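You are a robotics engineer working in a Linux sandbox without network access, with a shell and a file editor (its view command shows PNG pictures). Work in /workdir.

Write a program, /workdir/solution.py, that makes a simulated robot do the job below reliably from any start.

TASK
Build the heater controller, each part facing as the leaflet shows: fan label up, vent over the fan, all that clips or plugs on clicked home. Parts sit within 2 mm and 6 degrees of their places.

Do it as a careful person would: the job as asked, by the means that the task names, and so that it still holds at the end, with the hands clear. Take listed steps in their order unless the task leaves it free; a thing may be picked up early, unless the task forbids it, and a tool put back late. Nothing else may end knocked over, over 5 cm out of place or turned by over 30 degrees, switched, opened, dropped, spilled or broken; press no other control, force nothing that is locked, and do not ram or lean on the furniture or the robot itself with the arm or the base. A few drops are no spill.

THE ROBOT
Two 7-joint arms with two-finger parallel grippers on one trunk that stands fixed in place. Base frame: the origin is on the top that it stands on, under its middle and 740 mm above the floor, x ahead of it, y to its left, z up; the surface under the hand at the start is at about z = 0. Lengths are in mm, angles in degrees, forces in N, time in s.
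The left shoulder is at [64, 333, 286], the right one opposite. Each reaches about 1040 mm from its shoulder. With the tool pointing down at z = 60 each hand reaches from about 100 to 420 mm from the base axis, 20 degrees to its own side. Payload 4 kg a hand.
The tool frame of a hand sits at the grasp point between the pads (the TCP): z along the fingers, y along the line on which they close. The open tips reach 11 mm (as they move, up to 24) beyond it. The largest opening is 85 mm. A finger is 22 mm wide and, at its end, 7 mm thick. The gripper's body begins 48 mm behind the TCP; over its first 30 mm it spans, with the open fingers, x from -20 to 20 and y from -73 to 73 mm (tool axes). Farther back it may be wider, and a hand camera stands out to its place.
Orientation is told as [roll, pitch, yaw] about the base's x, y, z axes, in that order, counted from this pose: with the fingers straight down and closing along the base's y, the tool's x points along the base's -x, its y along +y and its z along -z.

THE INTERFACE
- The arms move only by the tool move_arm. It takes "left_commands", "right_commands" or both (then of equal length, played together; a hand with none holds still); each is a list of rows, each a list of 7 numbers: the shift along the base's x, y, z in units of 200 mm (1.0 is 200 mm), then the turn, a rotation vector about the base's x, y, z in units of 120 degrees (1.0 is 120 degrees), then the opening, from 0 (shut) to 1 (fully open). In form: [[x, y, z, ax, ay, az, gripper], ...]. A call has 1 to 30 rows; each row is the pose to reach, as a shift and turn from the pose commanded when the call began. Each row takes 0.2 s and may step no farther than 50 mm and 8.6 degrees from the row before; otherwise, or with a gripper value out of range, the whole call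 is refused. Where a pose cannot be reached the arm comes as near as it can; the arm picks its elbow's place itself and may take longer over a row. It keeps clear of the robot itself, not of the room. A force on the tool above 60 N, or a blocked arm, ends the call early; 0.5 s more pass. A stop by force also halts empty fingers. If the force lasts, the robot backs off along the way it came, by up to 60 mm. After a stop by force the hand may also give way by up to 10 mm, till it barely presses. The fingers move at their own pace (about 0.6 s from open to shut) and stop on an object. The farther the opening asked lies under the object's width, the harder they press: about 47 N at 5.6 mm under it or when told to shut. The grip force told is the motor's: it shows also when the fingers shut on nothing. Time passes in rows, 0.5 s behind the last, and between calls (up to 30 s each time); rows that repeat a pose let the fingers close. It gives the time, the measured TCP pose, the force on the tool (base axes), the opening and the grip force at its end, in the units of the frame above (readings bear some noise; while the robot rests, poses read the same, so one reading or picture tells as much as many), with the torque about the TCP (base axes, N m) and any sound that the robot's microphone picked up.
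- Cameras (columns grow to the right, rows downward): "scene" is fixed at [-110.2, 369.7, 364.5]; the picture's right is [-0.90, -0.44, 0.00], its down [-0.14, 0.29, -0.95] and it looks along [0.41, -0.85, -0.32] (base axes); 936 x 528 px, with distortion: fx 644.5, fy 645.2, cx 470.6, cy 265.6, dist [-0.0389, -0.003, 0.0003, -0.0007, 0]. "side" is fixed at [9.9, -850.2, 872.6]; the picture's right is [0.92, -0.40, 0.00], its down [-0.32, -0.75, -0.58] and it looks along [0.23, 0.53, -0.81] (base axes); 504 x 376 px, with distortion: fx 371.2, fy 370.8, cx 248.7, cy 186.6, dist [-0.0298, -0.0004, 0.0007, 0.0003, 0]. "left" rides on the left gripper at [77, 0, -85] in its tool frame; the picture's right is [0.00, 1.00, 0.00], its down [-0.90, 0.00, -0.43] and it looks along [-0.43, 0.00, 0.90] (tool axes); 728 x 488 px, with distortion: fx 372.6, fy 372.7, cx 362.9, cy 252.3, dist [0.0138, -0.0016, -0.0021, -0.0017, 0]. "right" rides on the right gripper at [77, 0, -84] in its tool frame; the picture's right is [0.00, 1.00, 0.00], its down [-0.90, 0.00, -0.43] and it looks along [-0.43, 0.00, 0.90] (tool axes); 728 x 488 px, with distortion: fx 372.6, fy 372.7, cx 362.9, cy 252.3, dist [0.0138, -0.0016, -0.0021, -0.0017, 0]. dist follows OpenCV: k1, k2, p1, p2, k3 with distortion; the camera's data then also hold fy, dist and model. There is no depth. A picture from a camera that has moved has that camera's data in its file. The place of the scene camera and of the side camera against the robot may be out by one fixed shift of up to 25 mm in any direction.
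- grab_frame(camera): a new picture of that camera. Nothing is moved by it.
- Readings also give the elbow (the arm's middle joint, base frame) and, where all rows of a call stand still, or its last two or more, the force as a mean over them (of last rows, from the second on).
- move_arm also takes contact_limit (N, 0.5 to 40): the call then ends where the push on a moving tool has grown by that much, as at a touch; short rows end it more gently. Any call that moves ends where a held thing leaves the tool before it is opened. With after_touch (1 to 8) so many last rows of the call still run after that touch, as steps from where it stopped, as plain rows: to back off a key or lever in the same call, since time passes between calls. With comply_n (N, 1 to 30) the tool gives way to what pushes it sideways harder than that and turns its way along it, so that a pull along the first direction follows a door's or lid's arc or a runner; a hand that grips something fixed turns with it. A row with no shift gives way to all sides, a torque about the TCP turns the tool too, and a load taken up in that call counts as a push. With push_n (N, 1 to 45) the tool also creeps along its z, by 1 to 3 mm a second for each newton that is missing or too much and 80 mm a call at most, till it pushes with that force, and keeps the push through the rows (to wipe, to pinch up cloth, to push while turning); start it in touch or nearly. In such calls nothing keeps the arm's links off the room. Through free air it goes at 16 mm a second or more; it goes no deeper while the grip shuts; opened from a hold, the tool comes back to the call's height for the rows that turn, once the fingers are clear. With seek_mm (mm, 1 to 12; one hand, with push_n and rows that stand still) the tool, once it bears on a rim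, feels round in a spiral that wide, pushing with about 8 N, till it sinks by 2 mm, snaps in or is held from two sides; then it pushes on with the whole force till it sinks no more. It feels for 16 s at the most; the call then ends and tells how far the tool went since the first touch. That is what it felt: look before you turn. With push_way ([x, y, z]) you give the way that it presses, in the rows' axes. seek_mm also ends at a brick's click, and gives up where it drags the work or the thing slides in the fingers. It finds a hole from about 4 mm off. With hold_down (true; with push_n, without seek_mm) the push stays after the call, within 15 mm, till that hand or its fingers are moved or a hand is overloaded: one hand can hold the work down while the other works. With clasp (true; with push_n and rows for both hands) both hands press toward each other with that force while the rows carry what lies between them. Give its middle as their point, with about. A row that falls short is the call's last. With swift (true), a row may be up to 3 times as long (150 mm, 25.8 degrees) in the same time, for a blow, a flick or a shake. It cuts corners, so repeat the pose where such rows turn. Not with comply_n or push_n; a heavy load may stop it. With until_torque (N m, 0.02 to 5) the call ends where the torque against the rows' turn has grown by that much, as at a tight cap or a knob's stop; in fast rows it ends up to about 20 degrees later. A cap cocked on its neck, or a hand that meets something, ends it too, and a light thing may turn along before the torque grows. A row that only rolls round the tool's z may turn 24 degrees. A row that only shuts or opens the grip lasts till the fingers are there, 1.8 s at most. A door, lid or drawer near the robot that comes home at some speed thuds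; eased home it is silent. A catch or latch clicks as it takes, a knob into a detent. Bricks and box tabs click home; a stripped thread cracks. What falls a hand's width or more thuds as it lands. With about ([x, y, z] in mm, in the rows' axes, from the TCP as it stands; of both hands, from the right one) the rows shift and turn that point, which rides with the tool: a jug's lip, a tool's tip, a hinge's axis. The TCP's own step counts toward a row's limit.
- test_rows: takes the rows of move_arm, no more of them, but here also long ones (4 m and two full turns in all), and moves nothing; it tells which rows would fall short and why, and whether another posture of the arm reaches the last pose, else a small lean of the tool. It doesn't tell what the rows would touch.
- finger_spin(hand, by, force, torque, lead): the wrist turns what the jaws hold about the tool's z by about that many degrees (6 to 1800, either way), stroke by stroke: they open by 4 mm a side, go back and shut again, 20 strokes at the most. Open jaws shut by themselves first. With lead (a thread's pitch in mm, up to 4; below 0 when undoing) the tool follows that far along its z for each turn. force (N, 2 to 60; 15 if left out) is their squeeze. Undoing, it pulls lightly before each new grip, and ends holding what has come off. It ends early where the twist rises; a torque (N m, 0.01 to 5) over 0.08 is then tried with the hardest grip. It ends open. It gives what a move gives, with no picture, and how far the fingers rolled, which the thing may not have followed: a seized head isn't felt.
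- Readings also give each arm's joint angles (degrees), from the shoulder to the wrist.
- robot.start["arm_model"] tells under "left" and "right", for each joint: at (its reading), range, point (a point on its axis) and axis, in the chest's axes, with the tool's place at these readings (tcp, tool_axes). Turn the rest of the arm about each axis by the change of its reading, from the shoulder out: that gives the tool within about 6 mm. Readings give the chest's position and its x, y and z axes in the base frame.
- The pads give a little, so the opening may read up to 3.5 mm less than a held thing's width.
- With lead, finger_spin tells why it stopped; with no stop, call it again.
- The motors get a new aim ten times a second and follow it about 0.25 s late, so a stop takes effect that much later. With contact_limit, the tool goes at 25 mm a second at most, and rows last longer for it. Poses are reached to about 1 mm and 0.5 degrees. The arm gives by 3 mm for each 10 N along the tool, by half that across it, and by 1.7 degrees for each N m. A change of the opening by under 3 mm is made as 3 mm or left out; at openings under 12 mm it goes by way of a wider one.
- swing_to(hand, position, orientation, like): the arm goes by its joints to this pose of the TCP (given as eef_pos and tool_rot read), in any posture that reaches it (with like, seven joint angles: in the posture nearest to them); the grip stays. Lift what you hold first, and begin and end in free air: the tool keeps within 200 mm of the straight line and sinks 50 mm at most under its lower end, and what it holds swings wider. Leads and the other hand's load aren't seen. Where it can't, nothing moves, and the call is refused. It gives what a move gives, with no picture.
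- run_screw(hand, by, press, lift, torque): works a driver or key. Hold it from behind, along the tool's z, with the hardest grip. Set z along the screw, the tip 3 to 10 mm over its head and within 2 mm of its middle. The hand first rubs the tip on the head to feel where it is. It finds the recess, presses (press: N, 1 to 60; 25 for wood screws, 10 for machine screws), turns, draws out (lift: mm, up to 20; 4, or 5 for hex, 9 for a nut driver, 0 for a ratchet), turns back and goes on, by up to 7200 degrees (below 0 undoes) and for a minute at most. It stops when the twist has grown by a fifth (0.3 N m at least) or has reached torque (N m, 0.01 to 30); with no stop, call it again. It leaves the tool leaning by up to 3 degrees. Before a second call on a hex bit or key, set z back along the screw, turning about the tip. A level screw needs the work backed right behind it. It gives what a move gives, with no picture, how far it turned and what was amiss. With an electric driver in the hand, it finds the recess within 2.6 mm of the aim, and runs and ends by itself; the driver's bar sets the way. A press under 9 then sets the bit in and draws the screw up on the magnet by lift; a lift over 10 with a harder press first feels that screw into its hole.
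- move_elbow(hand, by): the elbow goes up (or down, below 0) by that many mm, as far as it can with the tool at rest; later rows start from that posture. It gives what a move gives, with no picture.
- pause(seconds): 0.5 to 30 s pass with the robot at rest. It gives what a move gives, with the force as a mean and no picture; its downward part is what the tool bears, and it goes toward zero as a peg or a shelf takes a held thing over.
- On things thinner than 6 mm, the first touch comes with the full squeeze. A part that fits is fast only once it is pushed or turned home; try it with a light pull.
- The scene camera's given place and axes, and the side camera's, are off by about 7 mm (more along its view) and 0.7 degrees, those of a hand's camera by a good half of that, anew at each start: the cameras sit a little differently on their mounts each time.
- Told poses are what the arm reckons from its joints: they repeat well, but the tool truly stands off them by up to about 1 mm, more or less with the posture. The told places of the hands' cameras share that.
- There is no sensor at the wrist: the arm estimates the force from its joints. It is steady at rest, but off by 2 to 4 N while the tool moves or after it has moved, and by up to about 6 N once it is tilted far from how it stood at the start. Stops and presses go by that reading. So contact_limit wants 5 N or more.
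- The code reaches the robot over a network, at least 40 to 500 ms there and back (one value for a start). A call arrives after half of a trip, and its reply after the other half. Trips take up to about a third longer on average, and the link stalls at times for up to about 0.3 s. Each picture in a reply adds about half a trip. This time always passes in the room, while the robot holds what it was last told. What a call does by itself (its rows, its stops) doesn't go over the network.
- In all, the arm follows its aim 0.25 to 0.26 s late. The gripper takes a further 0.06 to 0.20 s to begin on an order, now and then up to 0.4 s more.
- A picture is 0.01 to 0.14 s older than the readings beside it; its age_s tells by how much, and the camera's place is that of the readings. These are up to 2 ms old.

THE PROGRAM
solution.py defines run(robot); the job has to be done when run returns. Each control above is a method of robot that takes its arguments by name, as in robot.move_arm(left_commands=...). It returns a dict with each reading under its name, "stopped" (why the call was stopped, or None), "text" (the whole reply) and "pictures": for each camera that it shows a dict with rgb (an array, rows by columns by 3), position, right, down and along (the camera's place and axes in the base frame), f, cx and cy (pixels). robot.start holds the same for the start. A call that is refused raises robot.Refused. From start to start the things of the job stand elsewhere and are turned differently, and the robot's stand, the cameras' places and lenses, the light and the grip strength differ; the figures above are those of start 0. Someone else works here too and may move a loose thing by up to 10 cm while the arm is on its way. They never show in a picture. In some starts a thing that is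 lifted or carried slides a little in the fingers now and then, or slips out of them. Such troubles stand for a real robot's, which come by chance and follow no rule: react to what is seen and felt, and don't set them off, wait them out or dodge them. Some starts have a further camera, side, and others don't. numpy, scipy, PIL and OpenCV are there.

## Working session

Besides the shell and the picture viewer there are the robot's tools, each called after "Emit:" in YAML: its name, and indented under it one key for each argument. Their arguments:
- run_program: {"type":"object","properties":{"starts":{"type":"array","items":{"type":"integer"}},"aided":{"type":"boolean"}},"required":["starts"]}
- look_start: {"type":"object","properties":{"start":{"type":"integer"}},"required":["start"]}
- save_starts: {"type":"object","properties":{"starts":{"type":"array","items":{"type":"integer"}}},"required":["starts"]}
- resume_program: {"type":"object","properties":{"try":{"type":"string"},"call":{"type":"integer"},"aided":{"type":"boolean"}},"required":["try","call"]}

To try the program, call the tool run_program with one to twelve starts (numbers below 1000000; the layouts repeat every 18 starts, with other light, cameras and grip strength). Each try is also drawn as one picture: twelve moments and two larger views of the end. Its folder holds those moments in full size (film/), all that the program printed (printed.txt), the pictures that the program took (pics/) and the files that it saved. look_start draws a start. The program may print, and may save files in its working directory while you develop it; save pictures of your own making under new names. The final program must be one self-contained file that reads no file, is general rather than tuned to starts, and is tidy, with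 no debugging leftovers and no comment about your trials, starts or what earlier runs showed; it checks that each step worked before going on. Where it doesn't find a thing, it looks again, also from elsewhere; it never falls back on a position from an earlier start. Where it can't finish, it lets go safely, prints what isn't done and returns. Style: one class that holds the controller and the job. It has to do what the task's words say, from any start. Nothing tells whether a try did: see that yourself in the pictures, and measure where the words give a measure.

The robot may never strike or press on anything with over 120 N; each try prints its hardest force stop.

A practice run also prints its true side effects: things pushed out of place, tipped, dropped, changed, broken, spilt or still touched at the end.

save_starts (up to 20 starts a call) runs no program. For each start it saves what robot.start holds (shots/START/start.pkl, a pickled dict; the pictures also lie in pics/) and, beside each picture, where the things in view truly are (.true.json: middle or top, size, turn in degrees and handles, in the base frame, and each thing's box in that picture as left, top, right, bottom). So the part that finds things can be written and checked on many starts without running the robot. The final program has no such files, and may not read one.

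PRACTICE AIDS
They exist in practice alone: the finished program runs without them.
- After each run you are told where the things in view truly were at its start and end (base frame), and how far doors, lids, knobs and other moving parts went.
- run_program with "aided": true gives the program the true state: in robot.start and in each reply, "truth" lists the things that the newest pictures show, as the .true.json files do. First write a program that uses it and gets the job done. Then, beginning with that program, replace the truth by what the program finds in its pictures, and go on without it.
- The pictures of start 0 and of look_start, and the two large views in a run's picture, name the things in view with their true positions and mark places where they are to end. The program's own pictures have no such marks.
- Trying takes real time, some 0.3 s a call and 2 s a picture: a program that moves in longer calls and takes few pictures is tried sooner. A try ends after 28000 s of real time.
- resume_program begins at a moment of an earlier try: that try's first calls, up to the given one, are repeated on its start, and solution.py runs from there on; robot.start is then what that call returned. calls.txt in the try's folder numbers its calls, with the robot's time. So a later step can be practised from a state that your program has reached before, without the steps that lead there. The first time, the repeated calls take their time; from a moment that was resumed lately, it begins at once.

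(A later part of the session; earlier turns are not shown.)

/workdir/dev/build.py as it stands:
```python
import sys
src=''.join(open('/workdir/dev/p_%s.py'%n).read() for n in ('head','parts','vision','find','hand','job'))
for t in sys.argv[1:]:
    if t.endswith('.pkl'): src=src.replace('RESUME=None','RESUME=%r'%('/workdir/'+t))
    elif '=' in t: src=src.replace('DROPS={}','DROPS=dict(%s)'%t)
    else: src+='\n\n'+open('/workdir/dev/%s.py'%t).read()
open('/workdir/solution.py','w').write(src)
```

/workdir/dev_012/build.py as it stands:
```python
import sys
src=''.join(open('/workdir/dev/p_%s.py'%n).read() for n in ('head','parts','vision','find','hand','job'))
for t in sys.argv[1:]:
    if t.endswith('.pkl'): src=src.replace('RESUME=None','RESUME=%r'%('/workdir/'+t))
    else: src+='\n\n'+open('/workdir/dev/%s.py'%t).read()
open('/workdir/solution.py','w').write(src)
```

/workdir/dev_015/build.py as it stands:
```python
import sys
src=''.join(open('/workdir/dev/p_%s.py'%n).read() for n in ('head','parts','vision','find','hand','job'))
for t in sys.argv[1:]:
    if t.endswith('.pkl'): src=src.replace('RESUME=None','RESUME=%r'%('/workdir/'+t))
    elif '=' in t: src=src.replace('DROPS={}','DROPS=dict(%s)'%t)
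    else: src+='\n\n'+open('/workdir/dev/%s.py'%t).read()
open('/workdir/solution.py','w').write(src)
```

```bash
cd /workdir && ls dev && wc -l dev/p_*.py
```

```text
ba.py
build.py
dry.py
e1.py
e10.py
e2.py
e3.py
e4.py
e5.py
e6.py
e7.py
e8.py
e9.py
ed.py
fit1.py
fit2.py
geo.py
gm.py
hand.py
mont.py
off.py
p_find.py
p_hand.py
p_head.py
p_job.py
p_parts.py
p_vision.py
shapefit.py
sum.py
t.py
tail.py
x1.py
x2.py
x3.py
x4.py
xlib.py
  307 dev/p_find.py
  314 dev/p_hand.py
   56 dev/p_head.py
  768 dev/p_job.py
   89 dev/p_parts.py
  286 dev/p_vision.py
 1820 total
```

```bash
cd /workdir && cat dev/p_head.py dev/p_parts.py
```

```text
from contextlib import suppress
from functools import lru_cache
from itertools import islice, product
from types import SimpleNamespace

import cv2
import numpy as np
from scipy.spatial.distance import cdist
from scipy.spatial.transform import Rotation

# Materials: the colour of a face that looks up and of one that does not, with the bench balanced.
MATERIALS = {
    'bench': ((120, 150, 125), (120, 150, 125)),
    'unknown': ((0, 0, 0), (0, 0, 0)),
    'grey': ((160, 161, 160), (56, 57, 57)),
    'black': ((55, 55, 55), (24, 28, 24)),
    'hole': ((35, 25, 20), (25, 20, 16)),
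    'finger': ((130, 130, 120), (130, 130, 120)),
    'white': ((235, 232, 220), (86, 90, 76)),
    'metal': ((205, 202, 195), (92, 88, 78)),
    'orange': ((222, 124, 62), (80, 40, 14)),
    'yellow': ((231, 200, 62), (80, 70, 19)),
    'red': ((209, 67, 58), (68, 26, 20)),
    'blue': ((76, 120, 193), (31, 50, 72)),
    'purple': ((140, 105, 178), (38, 29, 54)),
    'lime': ((125, 222, 128), (38, 88, 43)),
    'laminate': ((60, 146, 79), (20, 55, 28)),
    'lcd': ((145, 154, 128), (145, 154, 128)),
    'copper': ((217, 143, 77), (217, 143, 77)),
}
MATERIAL = {name: k for k, name in enumerate(MATERIALS)}
UNKNOWN = MATERIAL['unknown']
COLOURS = np.array([top for top, _ in MATERIALS.values()], float)
FEATURES = np.array([[0.2, 0.7, 0.3], [0.2, -0.7, 0.3], [0.2, 0.0, -0.6]], np.float32)
PALETTE = np.array([c for top, side in MATERIALS.values() for c in (side, top)], float)
SHADES = PALETTE @ FEATURES
CUBE = np.array([[x, y, z] for x in (-1, 1) for y in (-1, 1) for z in (-1, 1)])
RING = np.array([[np.cos(a), np.sin(a), z] for a in np.arange(16) * np.pi / 8 for z in (-1, 1)])
LATTICE = np.stack(np.meshgrid(*[[-0.4, -0.13, 0.13, 0.4]] * 3), -1).reshape(-1, 3)
MOUNT_SPREAD = np.array([8, 8, 8, 2, 2, 2])
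ON_BENCH = np.eye(6)[[0, 1, 5]]


def box(material, width, depth, z0, z1, x=0.0, y=0.0):
    return [[x, y, (z0 + z1) / 2, width / 2, depth / 2, (z1 - z0) / 2, 0, MATERIAL[material]]]


def rod(material, diameter, z0, z1, x=0.0, y=0.0):
    return [[x, y, (z0 + z1) / 2, diameter / 2, diameter / 2, (z1 - z0) / 2, 1, MATERIAL[material]]]


def fence(material, width, depth, wall, z0, z1, x=0.0, y=0.0):
    return [solid for s in (1, -1) for solid in
            box(material, width, wall, z0, z1, x, y + s * (depth - wall) / 2)
            + box(material, wall, depth, z0, z1, x + s * (width - wall) / 2, y)]



def kind(solids, host, seats, turns, grips, tip, entry, floor=0.0, centre=(0, 0), snaps=True):
    """A part. Its seats are told in its host's frame; turns is how many turns about its z look alike.
    grips maps the directions in which the fingers may close to its width; they meet it at centre,
    their tips at height tip and above floor. entry is how far above a seat it first touches."""
    return SimpleNamespace(solids=np.array(solids, float), host=host, seats=seats, count=len(seats) or 1, turns=turns,
                           grips=grips, point=np.array([*centre, tip], float), entry=entry, floor=floor, snaps=snaps)


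def all_round(width):
    return dict.fromkeys(range(0, 360, 15), width)


def two_ways(along_x, along_y):
    return {0: along_x, 90: along_y, 180: along_x, 270: along_y}


def one_way(along_y):
    return {90: along_y, 270: along_y}


ROUND = 360
PINS = [(x, y) for x in (-73, 17) for y in (21, -21)]
HOLES = [(x + 28, y) for x, y in PINS]
SHAFTS = [(-62, -30), (62, -30)]
# The parts in the leaflet's order. The base's x points to the fan, its y away from the front.
KINDS = {
    'base': kind(
        box('grey', 187, 119, 0, 5) + fence('grey', 180.3, 112.1, 3.2, 5, 12)
        + fence('grey', 47, 47, 3.2, 5, 11.3, 59, 26) + fence('grey', 26.9, 40.9, 3.2, 5, 11.3, 47, -30)
        + fence('grey', 20, 30.7, 3.2, 5, 11.3, 75, -30)
        + [solid for x, y in PINS for solid in rod('grey', 4.9, 5, 24, x, y)],
        None, [], 1, {}, tip=0, entry=0),
    'spacer': kind(
        rod('orange', 12, 0, 10) + rod('hole', 5.3, -0.05, 10.05),
        'base', [(x, y, 5) for x, y in PINS], ROUND, all_round(12), tip=3.5, entry=18.5, snaps=False),
    'board': kind(
        box('laminate', 104, 56, 0, 2)
        + fence('black', 17.2, 21.1, 2.4, 2, 8.7, -29) + fence('black', 17.2, 21.1, 2.4, 2, 8.7, -9)
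        + fence('black', 19.3, 33.1, 2.4, 2, 8.7, 12) + fence('lime', 14.2, 25.2, 2.4, 2, 8.7, 30.6)
        + [solid for x, y in HOLES for solid in rod('hole', 5.7, -0.05, 2.05, x, y)],
        'base', [(-28, 0, 15)], 1, one_way(33.1), tip=3.5, entry=8.5, floor=2, centre=(11, 0), snaps=False),
    'clip': kind(
        rod('yellow', 13, 0, 11.5) + rod('hole', 5, -0.05, 0),
        'base', [(x, y, 17) for x, y in PINS], ROUND, all_round(13), tip=4, entry=6.5),
    'relay': kind(
        box('black', 12, 16, 0, 7) + box('blue', 16, 19, 7, 22),
        'board', [(-29, 0, 2), (-9, 0, 2)], 2, two_ways(16, 19), tip=13, entry=7, floor=11.6),
    'radio': kind(
        box('black', 14, 28, 0, 7.5) + box('red', 18, 34, 7.5, 9.1) + box('metal', 16, 18, 9.1, 17, 0, -5)
        + box('copper', 14, 9, 9.1, 9.2, 0, 11),
        'board', [(12, 0, 2)], 1, one_way(18), tip=10.5, entry=7, floor=9.1, centre=(0, -5)),
    'plug': kind(
        box('black', 9, 20, 0, 7) + box('lime', 12, 22, 7, 20),
        'board', [(30.6, 0, 2)], 2, two_ways(12, 22), tip=13, entry=7, floor=11.6),
    'fan': kind(
        box('black', 40, 40, 0, 20) + rod('white', 15.6, 20, 20.1),
        'base', [(59, 26, 5)], 4, two_ways(40, 40), tip=9.5, entry=7, floor=7, snaps=False),
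    'sensor': kind(
        box('white', 13, 24, 0, 24)
        + [box('hole', 13.1, 3.2, z, z + 2, 0, y)[0] for y in (-7.5, -2.5, 2.5, 7.5) for z in (10, 14, 18)],
        'base', [(75, -30, 5)], 2, two_ways(13, 24), tip=11, entry=7, floor=7, snaps=False),
    'power': kind(
        box('purple', 20, 34, 0, 21) + box('white', 13, 28, 21, 21.1),
        'base', [(47, -30, 5)], 2, two_ways(20, 34), tip=10, entry=7, floor=7, snaps=False),
    'hood': kind(
        box('black', 187, 119, 0, 42) + fence('black', 56.4, 34.5, 3, 42, 50)
        + fence('white', 46.3, 42.3, 1.7, 42, 42.1, 61, 26)
        + [solid for x, y in SHAFTS for solid in rod('metal', 10, 42, 44, x, y) + rod('metal', 5.7, 44, 52, x, y)],
        'base', [(0, 0, 5)], 1, two_ways(56.4, 34.5), tip=43.5, entry=7, floor=42),
    'display': kind(
        box('white', 50, 28, 0, 19) + box('lcd', 44, 22, 19, 19.1) + box('black', 44, 8, 19, 19.12, 0, -7),
        'hood', [(0, 0, 42)], 1, two_ways(50, 28), tip=10.5, entry=8, floor=8),
    'knob': kind(
        rod('red', 20, 0, 14) + rod('hole', 6, -0.05, 0),
        'hood', [(x, y, 44) for x, y in SHAFTS], ROUND, all_round(20), tip=4, entry=8),
}
# The board is handed over on a rest, and the relays and the plug on their sides.
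BOARD_REST = np.array(box('blue', 80, 44, -13, -10) + box('blue', 8, 44, -10, 0, 30) + box('blue', 8, 44, -10, 0, -30))
LYING = ('relay', 'plug')
# Wide parts stay face up wherever they land, and a spacer's ends are alike.
WIDE = ('base', 'board', 'hood')
NEVER_UPSIDE_DOWN = WIDE + ('spacer',)


def part(name, T, seat=None, doubtful=False, **notes):
    """A part that stands at T. A doubtful one may be something else, or lie another way up."""
    return SimpleNamespace(name=name, kind=KINDS[name], T=T, seat=seat, doubtful=doubtful, checked=False, **notes)
```

```bash
cd /workdir && python3 dev/build.py tail && cat dev/p_job.py | head -400
```

```text
# ---------------------------------------------------------------- the job

HANDS = ('left', 'right')
SEAT_TILTS = (0, 6, -6, 12, -12, 18, -18, 25, -25, 32, -32)
PICK_TILTS = SEAT_TILTS + (39, -39, 45, -45, 51, 57)
CRAMPED = (np.inf, 3.0, 1.2, 0.3, 0.0)
LOOK_HEIGHT, HOVER = 45.0, 38.0
KIT_RADIUS = 470.0
WITH_HEIGHT = np.eye(6)[[0, 1, 2, 5]]
# Where to aim, along and across the fingers, when a part does not go in at once.
PROBES = [(0, 0), (0.9, 0), (-0.9, 0), (0, 0.9), (0, -0.9), (1.8, 0), (-1.8, 0)]
# Forces: a part rests in its seat; it is stuck on the rim; the fingers still hold it; the firmest press.
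SEATED, STUCK, HELD, FIRM = 9.0, 16.0, 26.0, 49.0


class Builder:
    """Builds the heater controller. A step that goes wrong raises RuntimeError."""

    def __init__(self, robot):
        self.robot, self.state = robot, robot.start
        self.grip = dict.fromkeys(HANDS, 85.0)
        self.mount = {hand: inverse(self.tool(hand)) @ told_camera(robot.start['pictures'][hand]) for hand in HANDS}
        self.white = dict.fromkeys(HANDS)
        self.parked = set()
        self.things, self.fixtures = [], []
        self.last_seen, self.refuted = {}, []
        self.failed, self.dead_ends, self.blocked, self.reviewed = [], [], 0, False
        self.ground = self.on_bench = self.held = None

    # ---- moving

    def tool(self, hand):
        R = Rotation.from_euler('xyz', self.state[hand + '_tool_rot'], degrees=True).as_matrix()
        return pose(R, self.state[hand + '_eef_pos']) @ DOWN

    def force(self, hand):
        return np.array(self.state[hand + '_force'], float)

    def rows(self, hand, poses):
        start, rows, last = self.tool(hand), [], np.zeros(3)
        for P in poses:
            vector = rotation_vector(P @ inverse(start))
            other_way = vector * (1 - 360 / max(np.linalg.norm(vector), 1e-9))
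            last = min((vector, other_way), key=lambda v, last=last: np.linalg.norm(v - last))
            rows.append([*((P[:3, 3] - start[:3, 3]) / 200).tolist(), *(last / 120).tolist(), self.grip[hand] / 85])
        return {hand + '_commands': rows}

    def play(self, hand, poses, **options):
        """Move through poses; tells whether nothing stopped the arm."""
        self.parked.discard(hand)
        poses = [P for ends in zip([self.tool(hand)] + poses, poses) for P in line(*ends, 48)]
        for first in range(0, len(poses), 20):
            self.state = self.robot.move_arm(**self.rows(hand, poses[first:first + 20]), **options)
            if self.state['stopped']:
                return False
        return True

    def follow(self, hand, poses, **options):
        """Move through poses that have to be reached."""
        for _ in range(2):
            if not self.play(hand, poses, **options):
                raise RuntimeError(f'the {hand} arm was stopped: {self.state["stopped"]}')
            distance, angle = apart(self.tool(hand), poses[-1])
            if distance < 3 and angle < 2:
                return
            if distance > 20 or angle > 7:
                break
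            poses = poses[-1:] * 2
        raise RuntimeError(f'the {hand} arm fell short')

    def glide(self, hand, goal, exact=False, **options):
        """Move straight to a pose; if exact, take out what error is left."""
        self.follow(hand, line(self.tool(hand), goal) + [goal] * 2 * exact, **options)
        for _ in range(3 * exact):
            if np.linalg.norm((self.tool(hand) - goal)[:2, 3]) > 0.35 or apart(self.tool(hand), goal)[1] > 0.3:
                self.follow(hand, [goal] * 3)

    def set_grip(self, hand, opening):
        self.grip[hand] = float(np.clip(opening, 0, 85))
        self.play(hand, [self.tool(hand)] * 3)

    def from_other_arm(self, hand, P):
        """How far a hand at P is from the other arm as that stands."""
        other = HANDS[hand == 'left']
        joints = [SHOULDERS[other], self.state[other + '_elbow'], *apply(self.tool(other), [(0, 0, -WRIST), (0, 0, 0)])]
        middles = np.concatenate([np.linspace(*ends, 12) for ends in zip(joints, joints[1:])])
        radii = np.repeat([60, 60, 125], 12)
        return (cdist(apply(P, hand_points(50)[::4]), middles[2:]) - radii[2:]).min()

    def can_follow(self, hand, poses):
        if min(self.from_other_arm(hand, P) for P in poses) < min(0, self.from_other_arm(hand, self.tool(hand)) - 5):
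            return False
        picks = np.unique(np.linspace(0, len(poses) - 1, 30).round().astype(int))
        try:
            reply = self.robot.test_rows(**self.rows(hand, [poses[k] for k in picks]))
        except self.robot.Refused:
            return False
        return hand + ' hand would fall short' not in reply

    def scene(self, *without):
        """The known things that stand somewhere, as models with their poses."""
        return [(t.kind.solids, t.T) for t in self.things if not any(t is other for other in without)] + self.fixtures

    def maps(self, *without):
        return terrain(self.ground, self.scene(*without) + [(POSTS, np.eye(4))])

    def ways_to(self, hand, goal, opening):
        points = hand_points(round(max(self.state[hand + '_finger_gap'], opening)))
        if self.held and self.held.hand == hand:
            points = np.r_[points, apply(self.held.T, part_points(self.held.name))]
        return routes(hand, self.tool(hand), goal, points, self.maps())

    def raise_elbow(self, hand):
        """Bring an elbow that has drifted aside back over the line from the shoulder to the wrist."""
        aside = turn('z', heading(wrist_of(hand, self.tool(hand))[0]))[:3, 1]
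        if (abs(aside @ (self.state[hand + '_elbow'] - SHOULDERS[hand])) > 70
                or abs(self.state[hand + '_joint angles'][2]) > 45):
            self.state = self.robot.move_elbow(hand=hand, by=150)

    def is_twisted(self, hand):
        joints = self.state[hand + '_joint angles']
        return joints[1] < 0 or abs(joints[2]) > 75 or abs(joints[4]) > 115

    def untwist(self, hand):
        """Swing an arm, high over the bench, into its usual posture with no joint turned round."""
        self.park(HANDS[hand == 'left'])
        start, maps = self.tool(hand), self.maps()
        self.play(hand, line(start, shift(z=max(0, 330 - start[2, 3])) @ start))
        spots = [(azimuth, round_shoulder(hand, radius, azimuth, 350))
                 for azimuth in range(-90, 91, 15) for radius in (430, 370)]
        spots = [(azimuth, position) for azimuth, position in spots if room(maps, position + RING * (280, 280, 0))
                 and self.from_other_arm(hand, stance(position, azimuth + 180)) > 80]
        for azimuth, position in sorted(spots, key=lambda spot: np.linalg.norm(spot[1] - start[:3, 3]))[:8]:
            try:
                self.state = self.robot.swing_to(
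                    hand=hand, position=position.tolist(), orientation=[0, 0, wrap(azimuth + 180)],
                    like=[azimuth * (1 if hand == 'right' else -1), 18, 0, 78, 0, 84, 0])
                return
            except self.robot.Refused:
                continue

    def try_travel(self, hand, goal, opening=None):
        """Go to a pose over whatever stands in the way, if the arm can; tells whether it did."""
        poses = next((way for way in islice(self.ways_to(hand, goal, opening or 0), 6) if self.can_follow(hand, way)), None)
        if not poses:
            return False
        if opening is not None:
            self.grip[hand] = opening
        self.follow(hand, poses)
        self.raise_elbow(hand)
        return True

    def travel(self, hand, goal, opening=None):
        if not self.try_travel(hand, goal, opening):
            raise RuntimeError(f'there is no free way for the {hand} hand')

    def park(self, hand):
        """Take an arm as far out of the other's way as the room allows."""
        roll = np.clip(wrist_of(hand, self.tool(hand))[1], -90, 90)
        for azimuth in () if hand in self.parked else (90, 65, 40, 15, -10, -25, -40, -55):
            azimuth *= 1 if hand == 'left' else -1
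            if any(self.try_travel(hand, stance(round_shoulder(hand, radius, azimuth, z), azimuth + 180 + roll))
                   for radius, z in ((460, 230), (380, 230), (400, 345), (320, 200))):
                break
        self.parked.add(hand)

    def push(self, hand, goal, entry, force):
        """Feel the way down to a pose, press till a snap or a force, and take the load off again.
        Gives the height that is left, whether it snapped, and whether it is stuck on the rim."""
        start, rest = self.tool(hand)[:3, 3], self.force(hand)
        asked, load, height = np.zeros(3), np.zeros(3), start[2] - goal[2, 3]
        touch, snapped, stuck = -np.inf, False, False
        while not snapped and height > -4 and load[2] < (STUCK if stuck else force) and asked[2] > -entry - 70:
            free = load[2] < 3 and 2 < height < entry - 2.5
            step = np.append(0.1 * load[:2] * (np.hypot(*load[:2]) > 3), -min(height + 1, 8) if free else -2.2)
            if not self.play(hand, [shift(*step) @ self.tool(hand)]):
                raise RuntimeError(f'the {hand} arm was stopped: {self.state["stopped"]}')
            asked += step
            load, height = self.force(hand) - rest, self.tool(hand)[2, 3] - goal[2, 3]
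            touch = max(touch, height) if load[2] > 2.5 else -np.inf
            snapped = self.heard_snap()
            stuck = not snapped and height > entry - 1.8 > 0 and touch - height < 1.2
            self.trace('step', height, load, self.state.get('heard'))
        lag = asked - (self.tool(hand)[:3, 3] - start)
        self.play(hand, line(self.tool(hand), shift(*-lag) @ self.tool(hand), 6))
        self.trace('pushed', hand, goal, rest)
        return height, snapped or self.heard_snap(), stuck

    def heard_snap(self):
        return any(sound in str(self.state.get('heard')) for sound in ('snap', 'click'))

    # ---- seeing

    def look(self, hand):
        self.state = self.robot.pause(seconds=0.5)
        picture = self.robot.grab_frame(camera=hand)['pictures'][hand]
        view = make_view(picture, self.tool(hand) @ self.mount[hand], self.white[hand])
        view.hand, view.tool, view.gap = hand, self.tool(hand), self.state[hand + '_finger_gap']
        view.blind = [(POSTS, np.eye(4)), (np.r_[finger_solids(view.gap), KNUCKLES], view.tool)]
        if self.held:
            view.blind.append((self.held.kind.solids, self.tool(self.held.hand) @ self.held.T))
        self.white[hand] = view.white
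        return view

    def survey(self):
        """Look all round with both hands, find the parts, and learn the cameras and the ground."""
        views = []
        for hand in HANDS:
            start = self.tool(hand)
            out = start[:3, 3] - SHOULDERS[hand]
            self.glide(hand, pose(start[:3, :3], round_shoulder(hand, np.clip(np.hypot(*out[:2]), 370, 430), heading(out), 370)))
        for hand in HANDS:
            start = self.tool(hand)
            side = np.copysign(1, self.state[hand + '_joint angles'][6] * (1 if hand == 'right' else -1))
            for roll in (135, 45, -45, -135):
                self.glide(hand, stance(start[:3, 3], heading(wrist_of(hand, start)[0]) + 180 + side * roll))
                views.append(self.look(hand))
        found = sight_things(views, KINDS)
        self.things = [t for t in found if t.name == 'base'][:1]
        found = sorted((t for t in found if self.credit(t) > 0.45), key=self.credit, reverse=True)
        self.things = [t for name, kind in KINDS.items() for t in [t for t in found if t.name == name][:kind.count]]
        for thing in self.things:
            thing.doubtful = self.credit(thing) < 0.52
        self.trace('extra', found)
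        for hand in HANDS:
            self.mount[hand] = adjust(self.things, [v for v in views if v.hand == hand], self.mount[hand])
        self.ground, self.on_bench = foreign_heights(views, self.scene())

    def credit(self, thing):
        """How much a sighting counts: less far from the base, where other work lies, or if it was false before."""
        middle = middle_of(thing.kind.solids, thing.T)
        far = max([np.linalg.norm(middle - base.T[:3, 3]) - KIT_RADIUS for base in self.known('base')] + [0])
        if np.linalg.norm(middle[:2] - self.last_seen.get(thing.name, np.full(3, np.inf))[:2]) < 150:
            far = 0
        refuted = sum(name == thing.name and np.linalg.norm(middle - place) < 25 for name, place in self.refuted)
        return thing.score - min(far / 200, 0.3) - (refuted > 1)

    def known(self, name):
        return [t for t in self.things if t.name == name]

    def loose(self, name):
        return [t for t in self.things if t.name == name and not t.seat]

    def seated(self, name=None):
        return [t for t in self.things if t.seat and name in (None, t.name)]

    def forget(self, thing):
        self.things = [t for t in self.things if t is not thing]
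        self.last_seen[thing.name] = thing.T[:3, 3]

    def is_on_work(self, thing):
        base = self.seated('base')[0]
        middle = apply(inverse(base.T), middle_of(thing.kind.solids, thing.T))
        return (np.abs(middle) < bounds(base.kind.solids)[1])[:2].all()

    def assembly(self):
        """What is built so far, as one model in the frame of the controller's base."""
        frame = inverse(self.seated('base')[0].T)
        return np.concatenate([t.kind.solids + np.r_[(frame @ t.T)[:3, 3], np.zeros(5)] for t in self.seated()])

    def move_assembly(self, T):
        motion = T @ np.linalg.inv(self.seated('base')[0].T)
        for thing in self.seated():
            thing.T = motion @ thing.T

    def refit(self, thing, view):
        """Measure a loose part near where it is expected; tells whether it is there."""
        free = ON_BENCH[:2] if thing.kind.turns == ROUND and abs(thing.T[2, 2]) > 0.9 else ON_BENCH
        score, T = locate(view, thing.kind.solids, thing.T, self.scene(thing), free)
        self.trace('refit', thing.name, view, thing.kind.solids, thing.T, T, self.scene(thing), score)
        if score > 0.4:
            thing.T = T
        return score > 0.4

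    def refit_assembly(self, view, host='base'):
        """Measure what is built, and then the host of the next part; tells whether it is there."""
        solids, base, others = self.assembly(), self.seated('base')[0], self.scene(*self.seated())
        score, T = locate(view, solids, base.T, others)
        raised, _ = refine([view], solids, T, others, (2.5, 2), WITH_HEIGHT)
        self.trace('refit', 'assembly', view, solids, base.T, raised, others, score)
        if score < 0.4:
            return False
        self.move_assembly(raised if abs(raised[2, 3]) < 2 else T)
        for thing in self.seated(host) if host != 'base' else ():
            T, quality = refine([view], thing.kind.solids, thing.T, self.scene(thing), (2.5, 2))
            self.trace('refit', host, view, thing.kind.solids, thing.T, T, self.scene(thing), quality)
            if quality > 0.4 and apart(T, thing.T)[0] < 1.2:
                thing.T = T
        return True

    def is_foreign(self, point):
        i, j = cells(point)
        return self.ground[i, j] > 0 or not self.on_bench[i // 4, j // 4]

    def notice(self, view):
        """Take note of parts that lie where none was known; tells whether there are any."""
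        names = [name for name, kind in KINDS.items() if len(self.seated(name)) < kind.count]
        found = [t for t in sight_things([view], names, self.scene(), True, self.is_foreign) if self.credit(t) > 0.5]
        self.things += found
        self.trace('noticed', found, view)
        return bool(found)

    def look_at(self, point, height, used):
        """A picture of a place from above, with the hand turned unlike the used yaws; or None."""
        choices = []
        for hand in [self.held.hand] if self.held else HANDS:
            for yaw in range(0, 360, 20):
                for back in (30, 90, 150) if all(abs(wrap(yaw - other)) > 70 for other in used) else ():
                    P = stance((*point[:2], height), yaw) @ shift(back)
                    cost = (strain(hand, P) + back / 60 + 2 * (hand in self.parked) + 5 * self.is_twisted(hand)
                            + abs(wrist_of(hand, P)[1] - wrist_of(hand, self.tool(hand))[1]) / 200)
                    choices.append((cost, hand, yaw, P))
        maps = self.maps()
        choices = [c for c in choices if np.isfinite(c[0]) and room(maps, apply(c[3], hand_points(85)), 12) > 2]
        for _, hand, yaw, P in sorted(choices, key=lambda c: c[0])[:8]:
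            self.park(HANDS[hand == 'left'])
            if self.try_travel(hand, P, None if self.held else 85.0):
                used.append(yaw)
                return self.look(hand)
        return None

    def views_round(self, point, height):
        """Pictures of a place from several sides, and then of the bench ever farther from it."""
        spots = grid_points(4)[self.on_bench & (self.ground[2::4, 2::4] == 0)]
        spots = spots[np.min([np.linalg.norm((spots - s)[:, :2], axis=1) for s in SHOULDERS.values()], axis=0) < 750]
        spots = spots[np.linalg.norm(spots - point, axis=1).argsort()]
        for count in (3,) + (2,) * 14:
            used = []
            for _ in range(count):
                view = self.look_at(point, height, used)
                if view:
                    yield view
            spots = spots[np.linalg.norm((spots - point)[:, :2], axis=1) > 0.9 * height]
            if not len(spots):
                break
            point, height = spots[0], max(height, 240)

    def inspect(self, thing):
        """Look at a doubtful part from three sides, and settle how it lies or forget it."""
        solids, used = thing.kind.solids, []
        middle = middle_of(solids, thing.T)
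        height = middle[2] + 75 + np.ptp(bounds(solids), axis=0).max() / 2
        views = [self.look_at(middle, height + lift, used) for lift in (0, 0, 0, 70, 70) if len(used) < 3]
        views = [view for view in views if view]
        score, T = identify(views, thing.name, thing.T, self.scene(thing)) if views else (0, None)
        self.trace('inspected', thing, views, score, T)
        if score > 0.42:
            thing.T, thing.doubtful = T, False
            self.ground = cleared(self.ground, solids, T)
        else:
            self.things = [t for t in self.things if t is not thing]
            self.refuted.append((thing.name, middle))
            if thing.name not in self.last_seen:
                self.ground = terrain(self.ground, [(solids, thing.T)])[0]

    def search(self, name):
        """Look for one more part of a kind, first where one was last."""
        count = len(self.known(name))
        start = self.last_seen.get(name, np.mean([t.T[:3, 3] for t in self.things], axis=0))
        for view in self.views_round(start, 150 + np.ptp(bounds(KINDS[name].solids), axis=0).max() / 2):
            self.notice(view)
            if len(self.known(name)) == count:
                found = [t for t in sight_by_colour(view, name, self.scene())
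                         if self.credit(t) > (0.52 if self.is_foreign(t.T[:3, 3]) else 0.3)][:1]
                self.trace('noticed', found, view)
                self.things += found
            for thing in self.known(name)[count:]:
                self.inspect(thing)
            if len(self.known(name)) > count:
                return
        raise RuntimeError(f'no {name} is to be seen')

    def measure_assembly(self, view, host='base'):
        if not self.refit_assembly(view, host):
            self.search_assembly()
            raise RuntimeError('the base was not where it had been')

    def search_assembly(self):
        model, base = SimpleNamespace(solids=self.assembly()), self.seated('base')[0]
        others = self.scene(*self.seated())
        for view in self.views_round(base.T[:3, 3], 280):
            if self.refit_assembly(view):
                return
            for middle, area in blobs(view, ~view.bench & ~hidden(view, view.blind + others)):
                score, T = recognise(view, model, middle, area, rests('base'), (), others)
                if score > 0.45:
                    self.move_assembly(T)
                    return
        raise RuntimeError('the base is not to be seen')

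    def trace(self, *_):
        pass

    # ---- planning

    @staticmethod
    def options(candidates, maps, caution=1.0):
        """Those of these grasps for which there is room, each with a hand that reaches it, cheapest first."""
```

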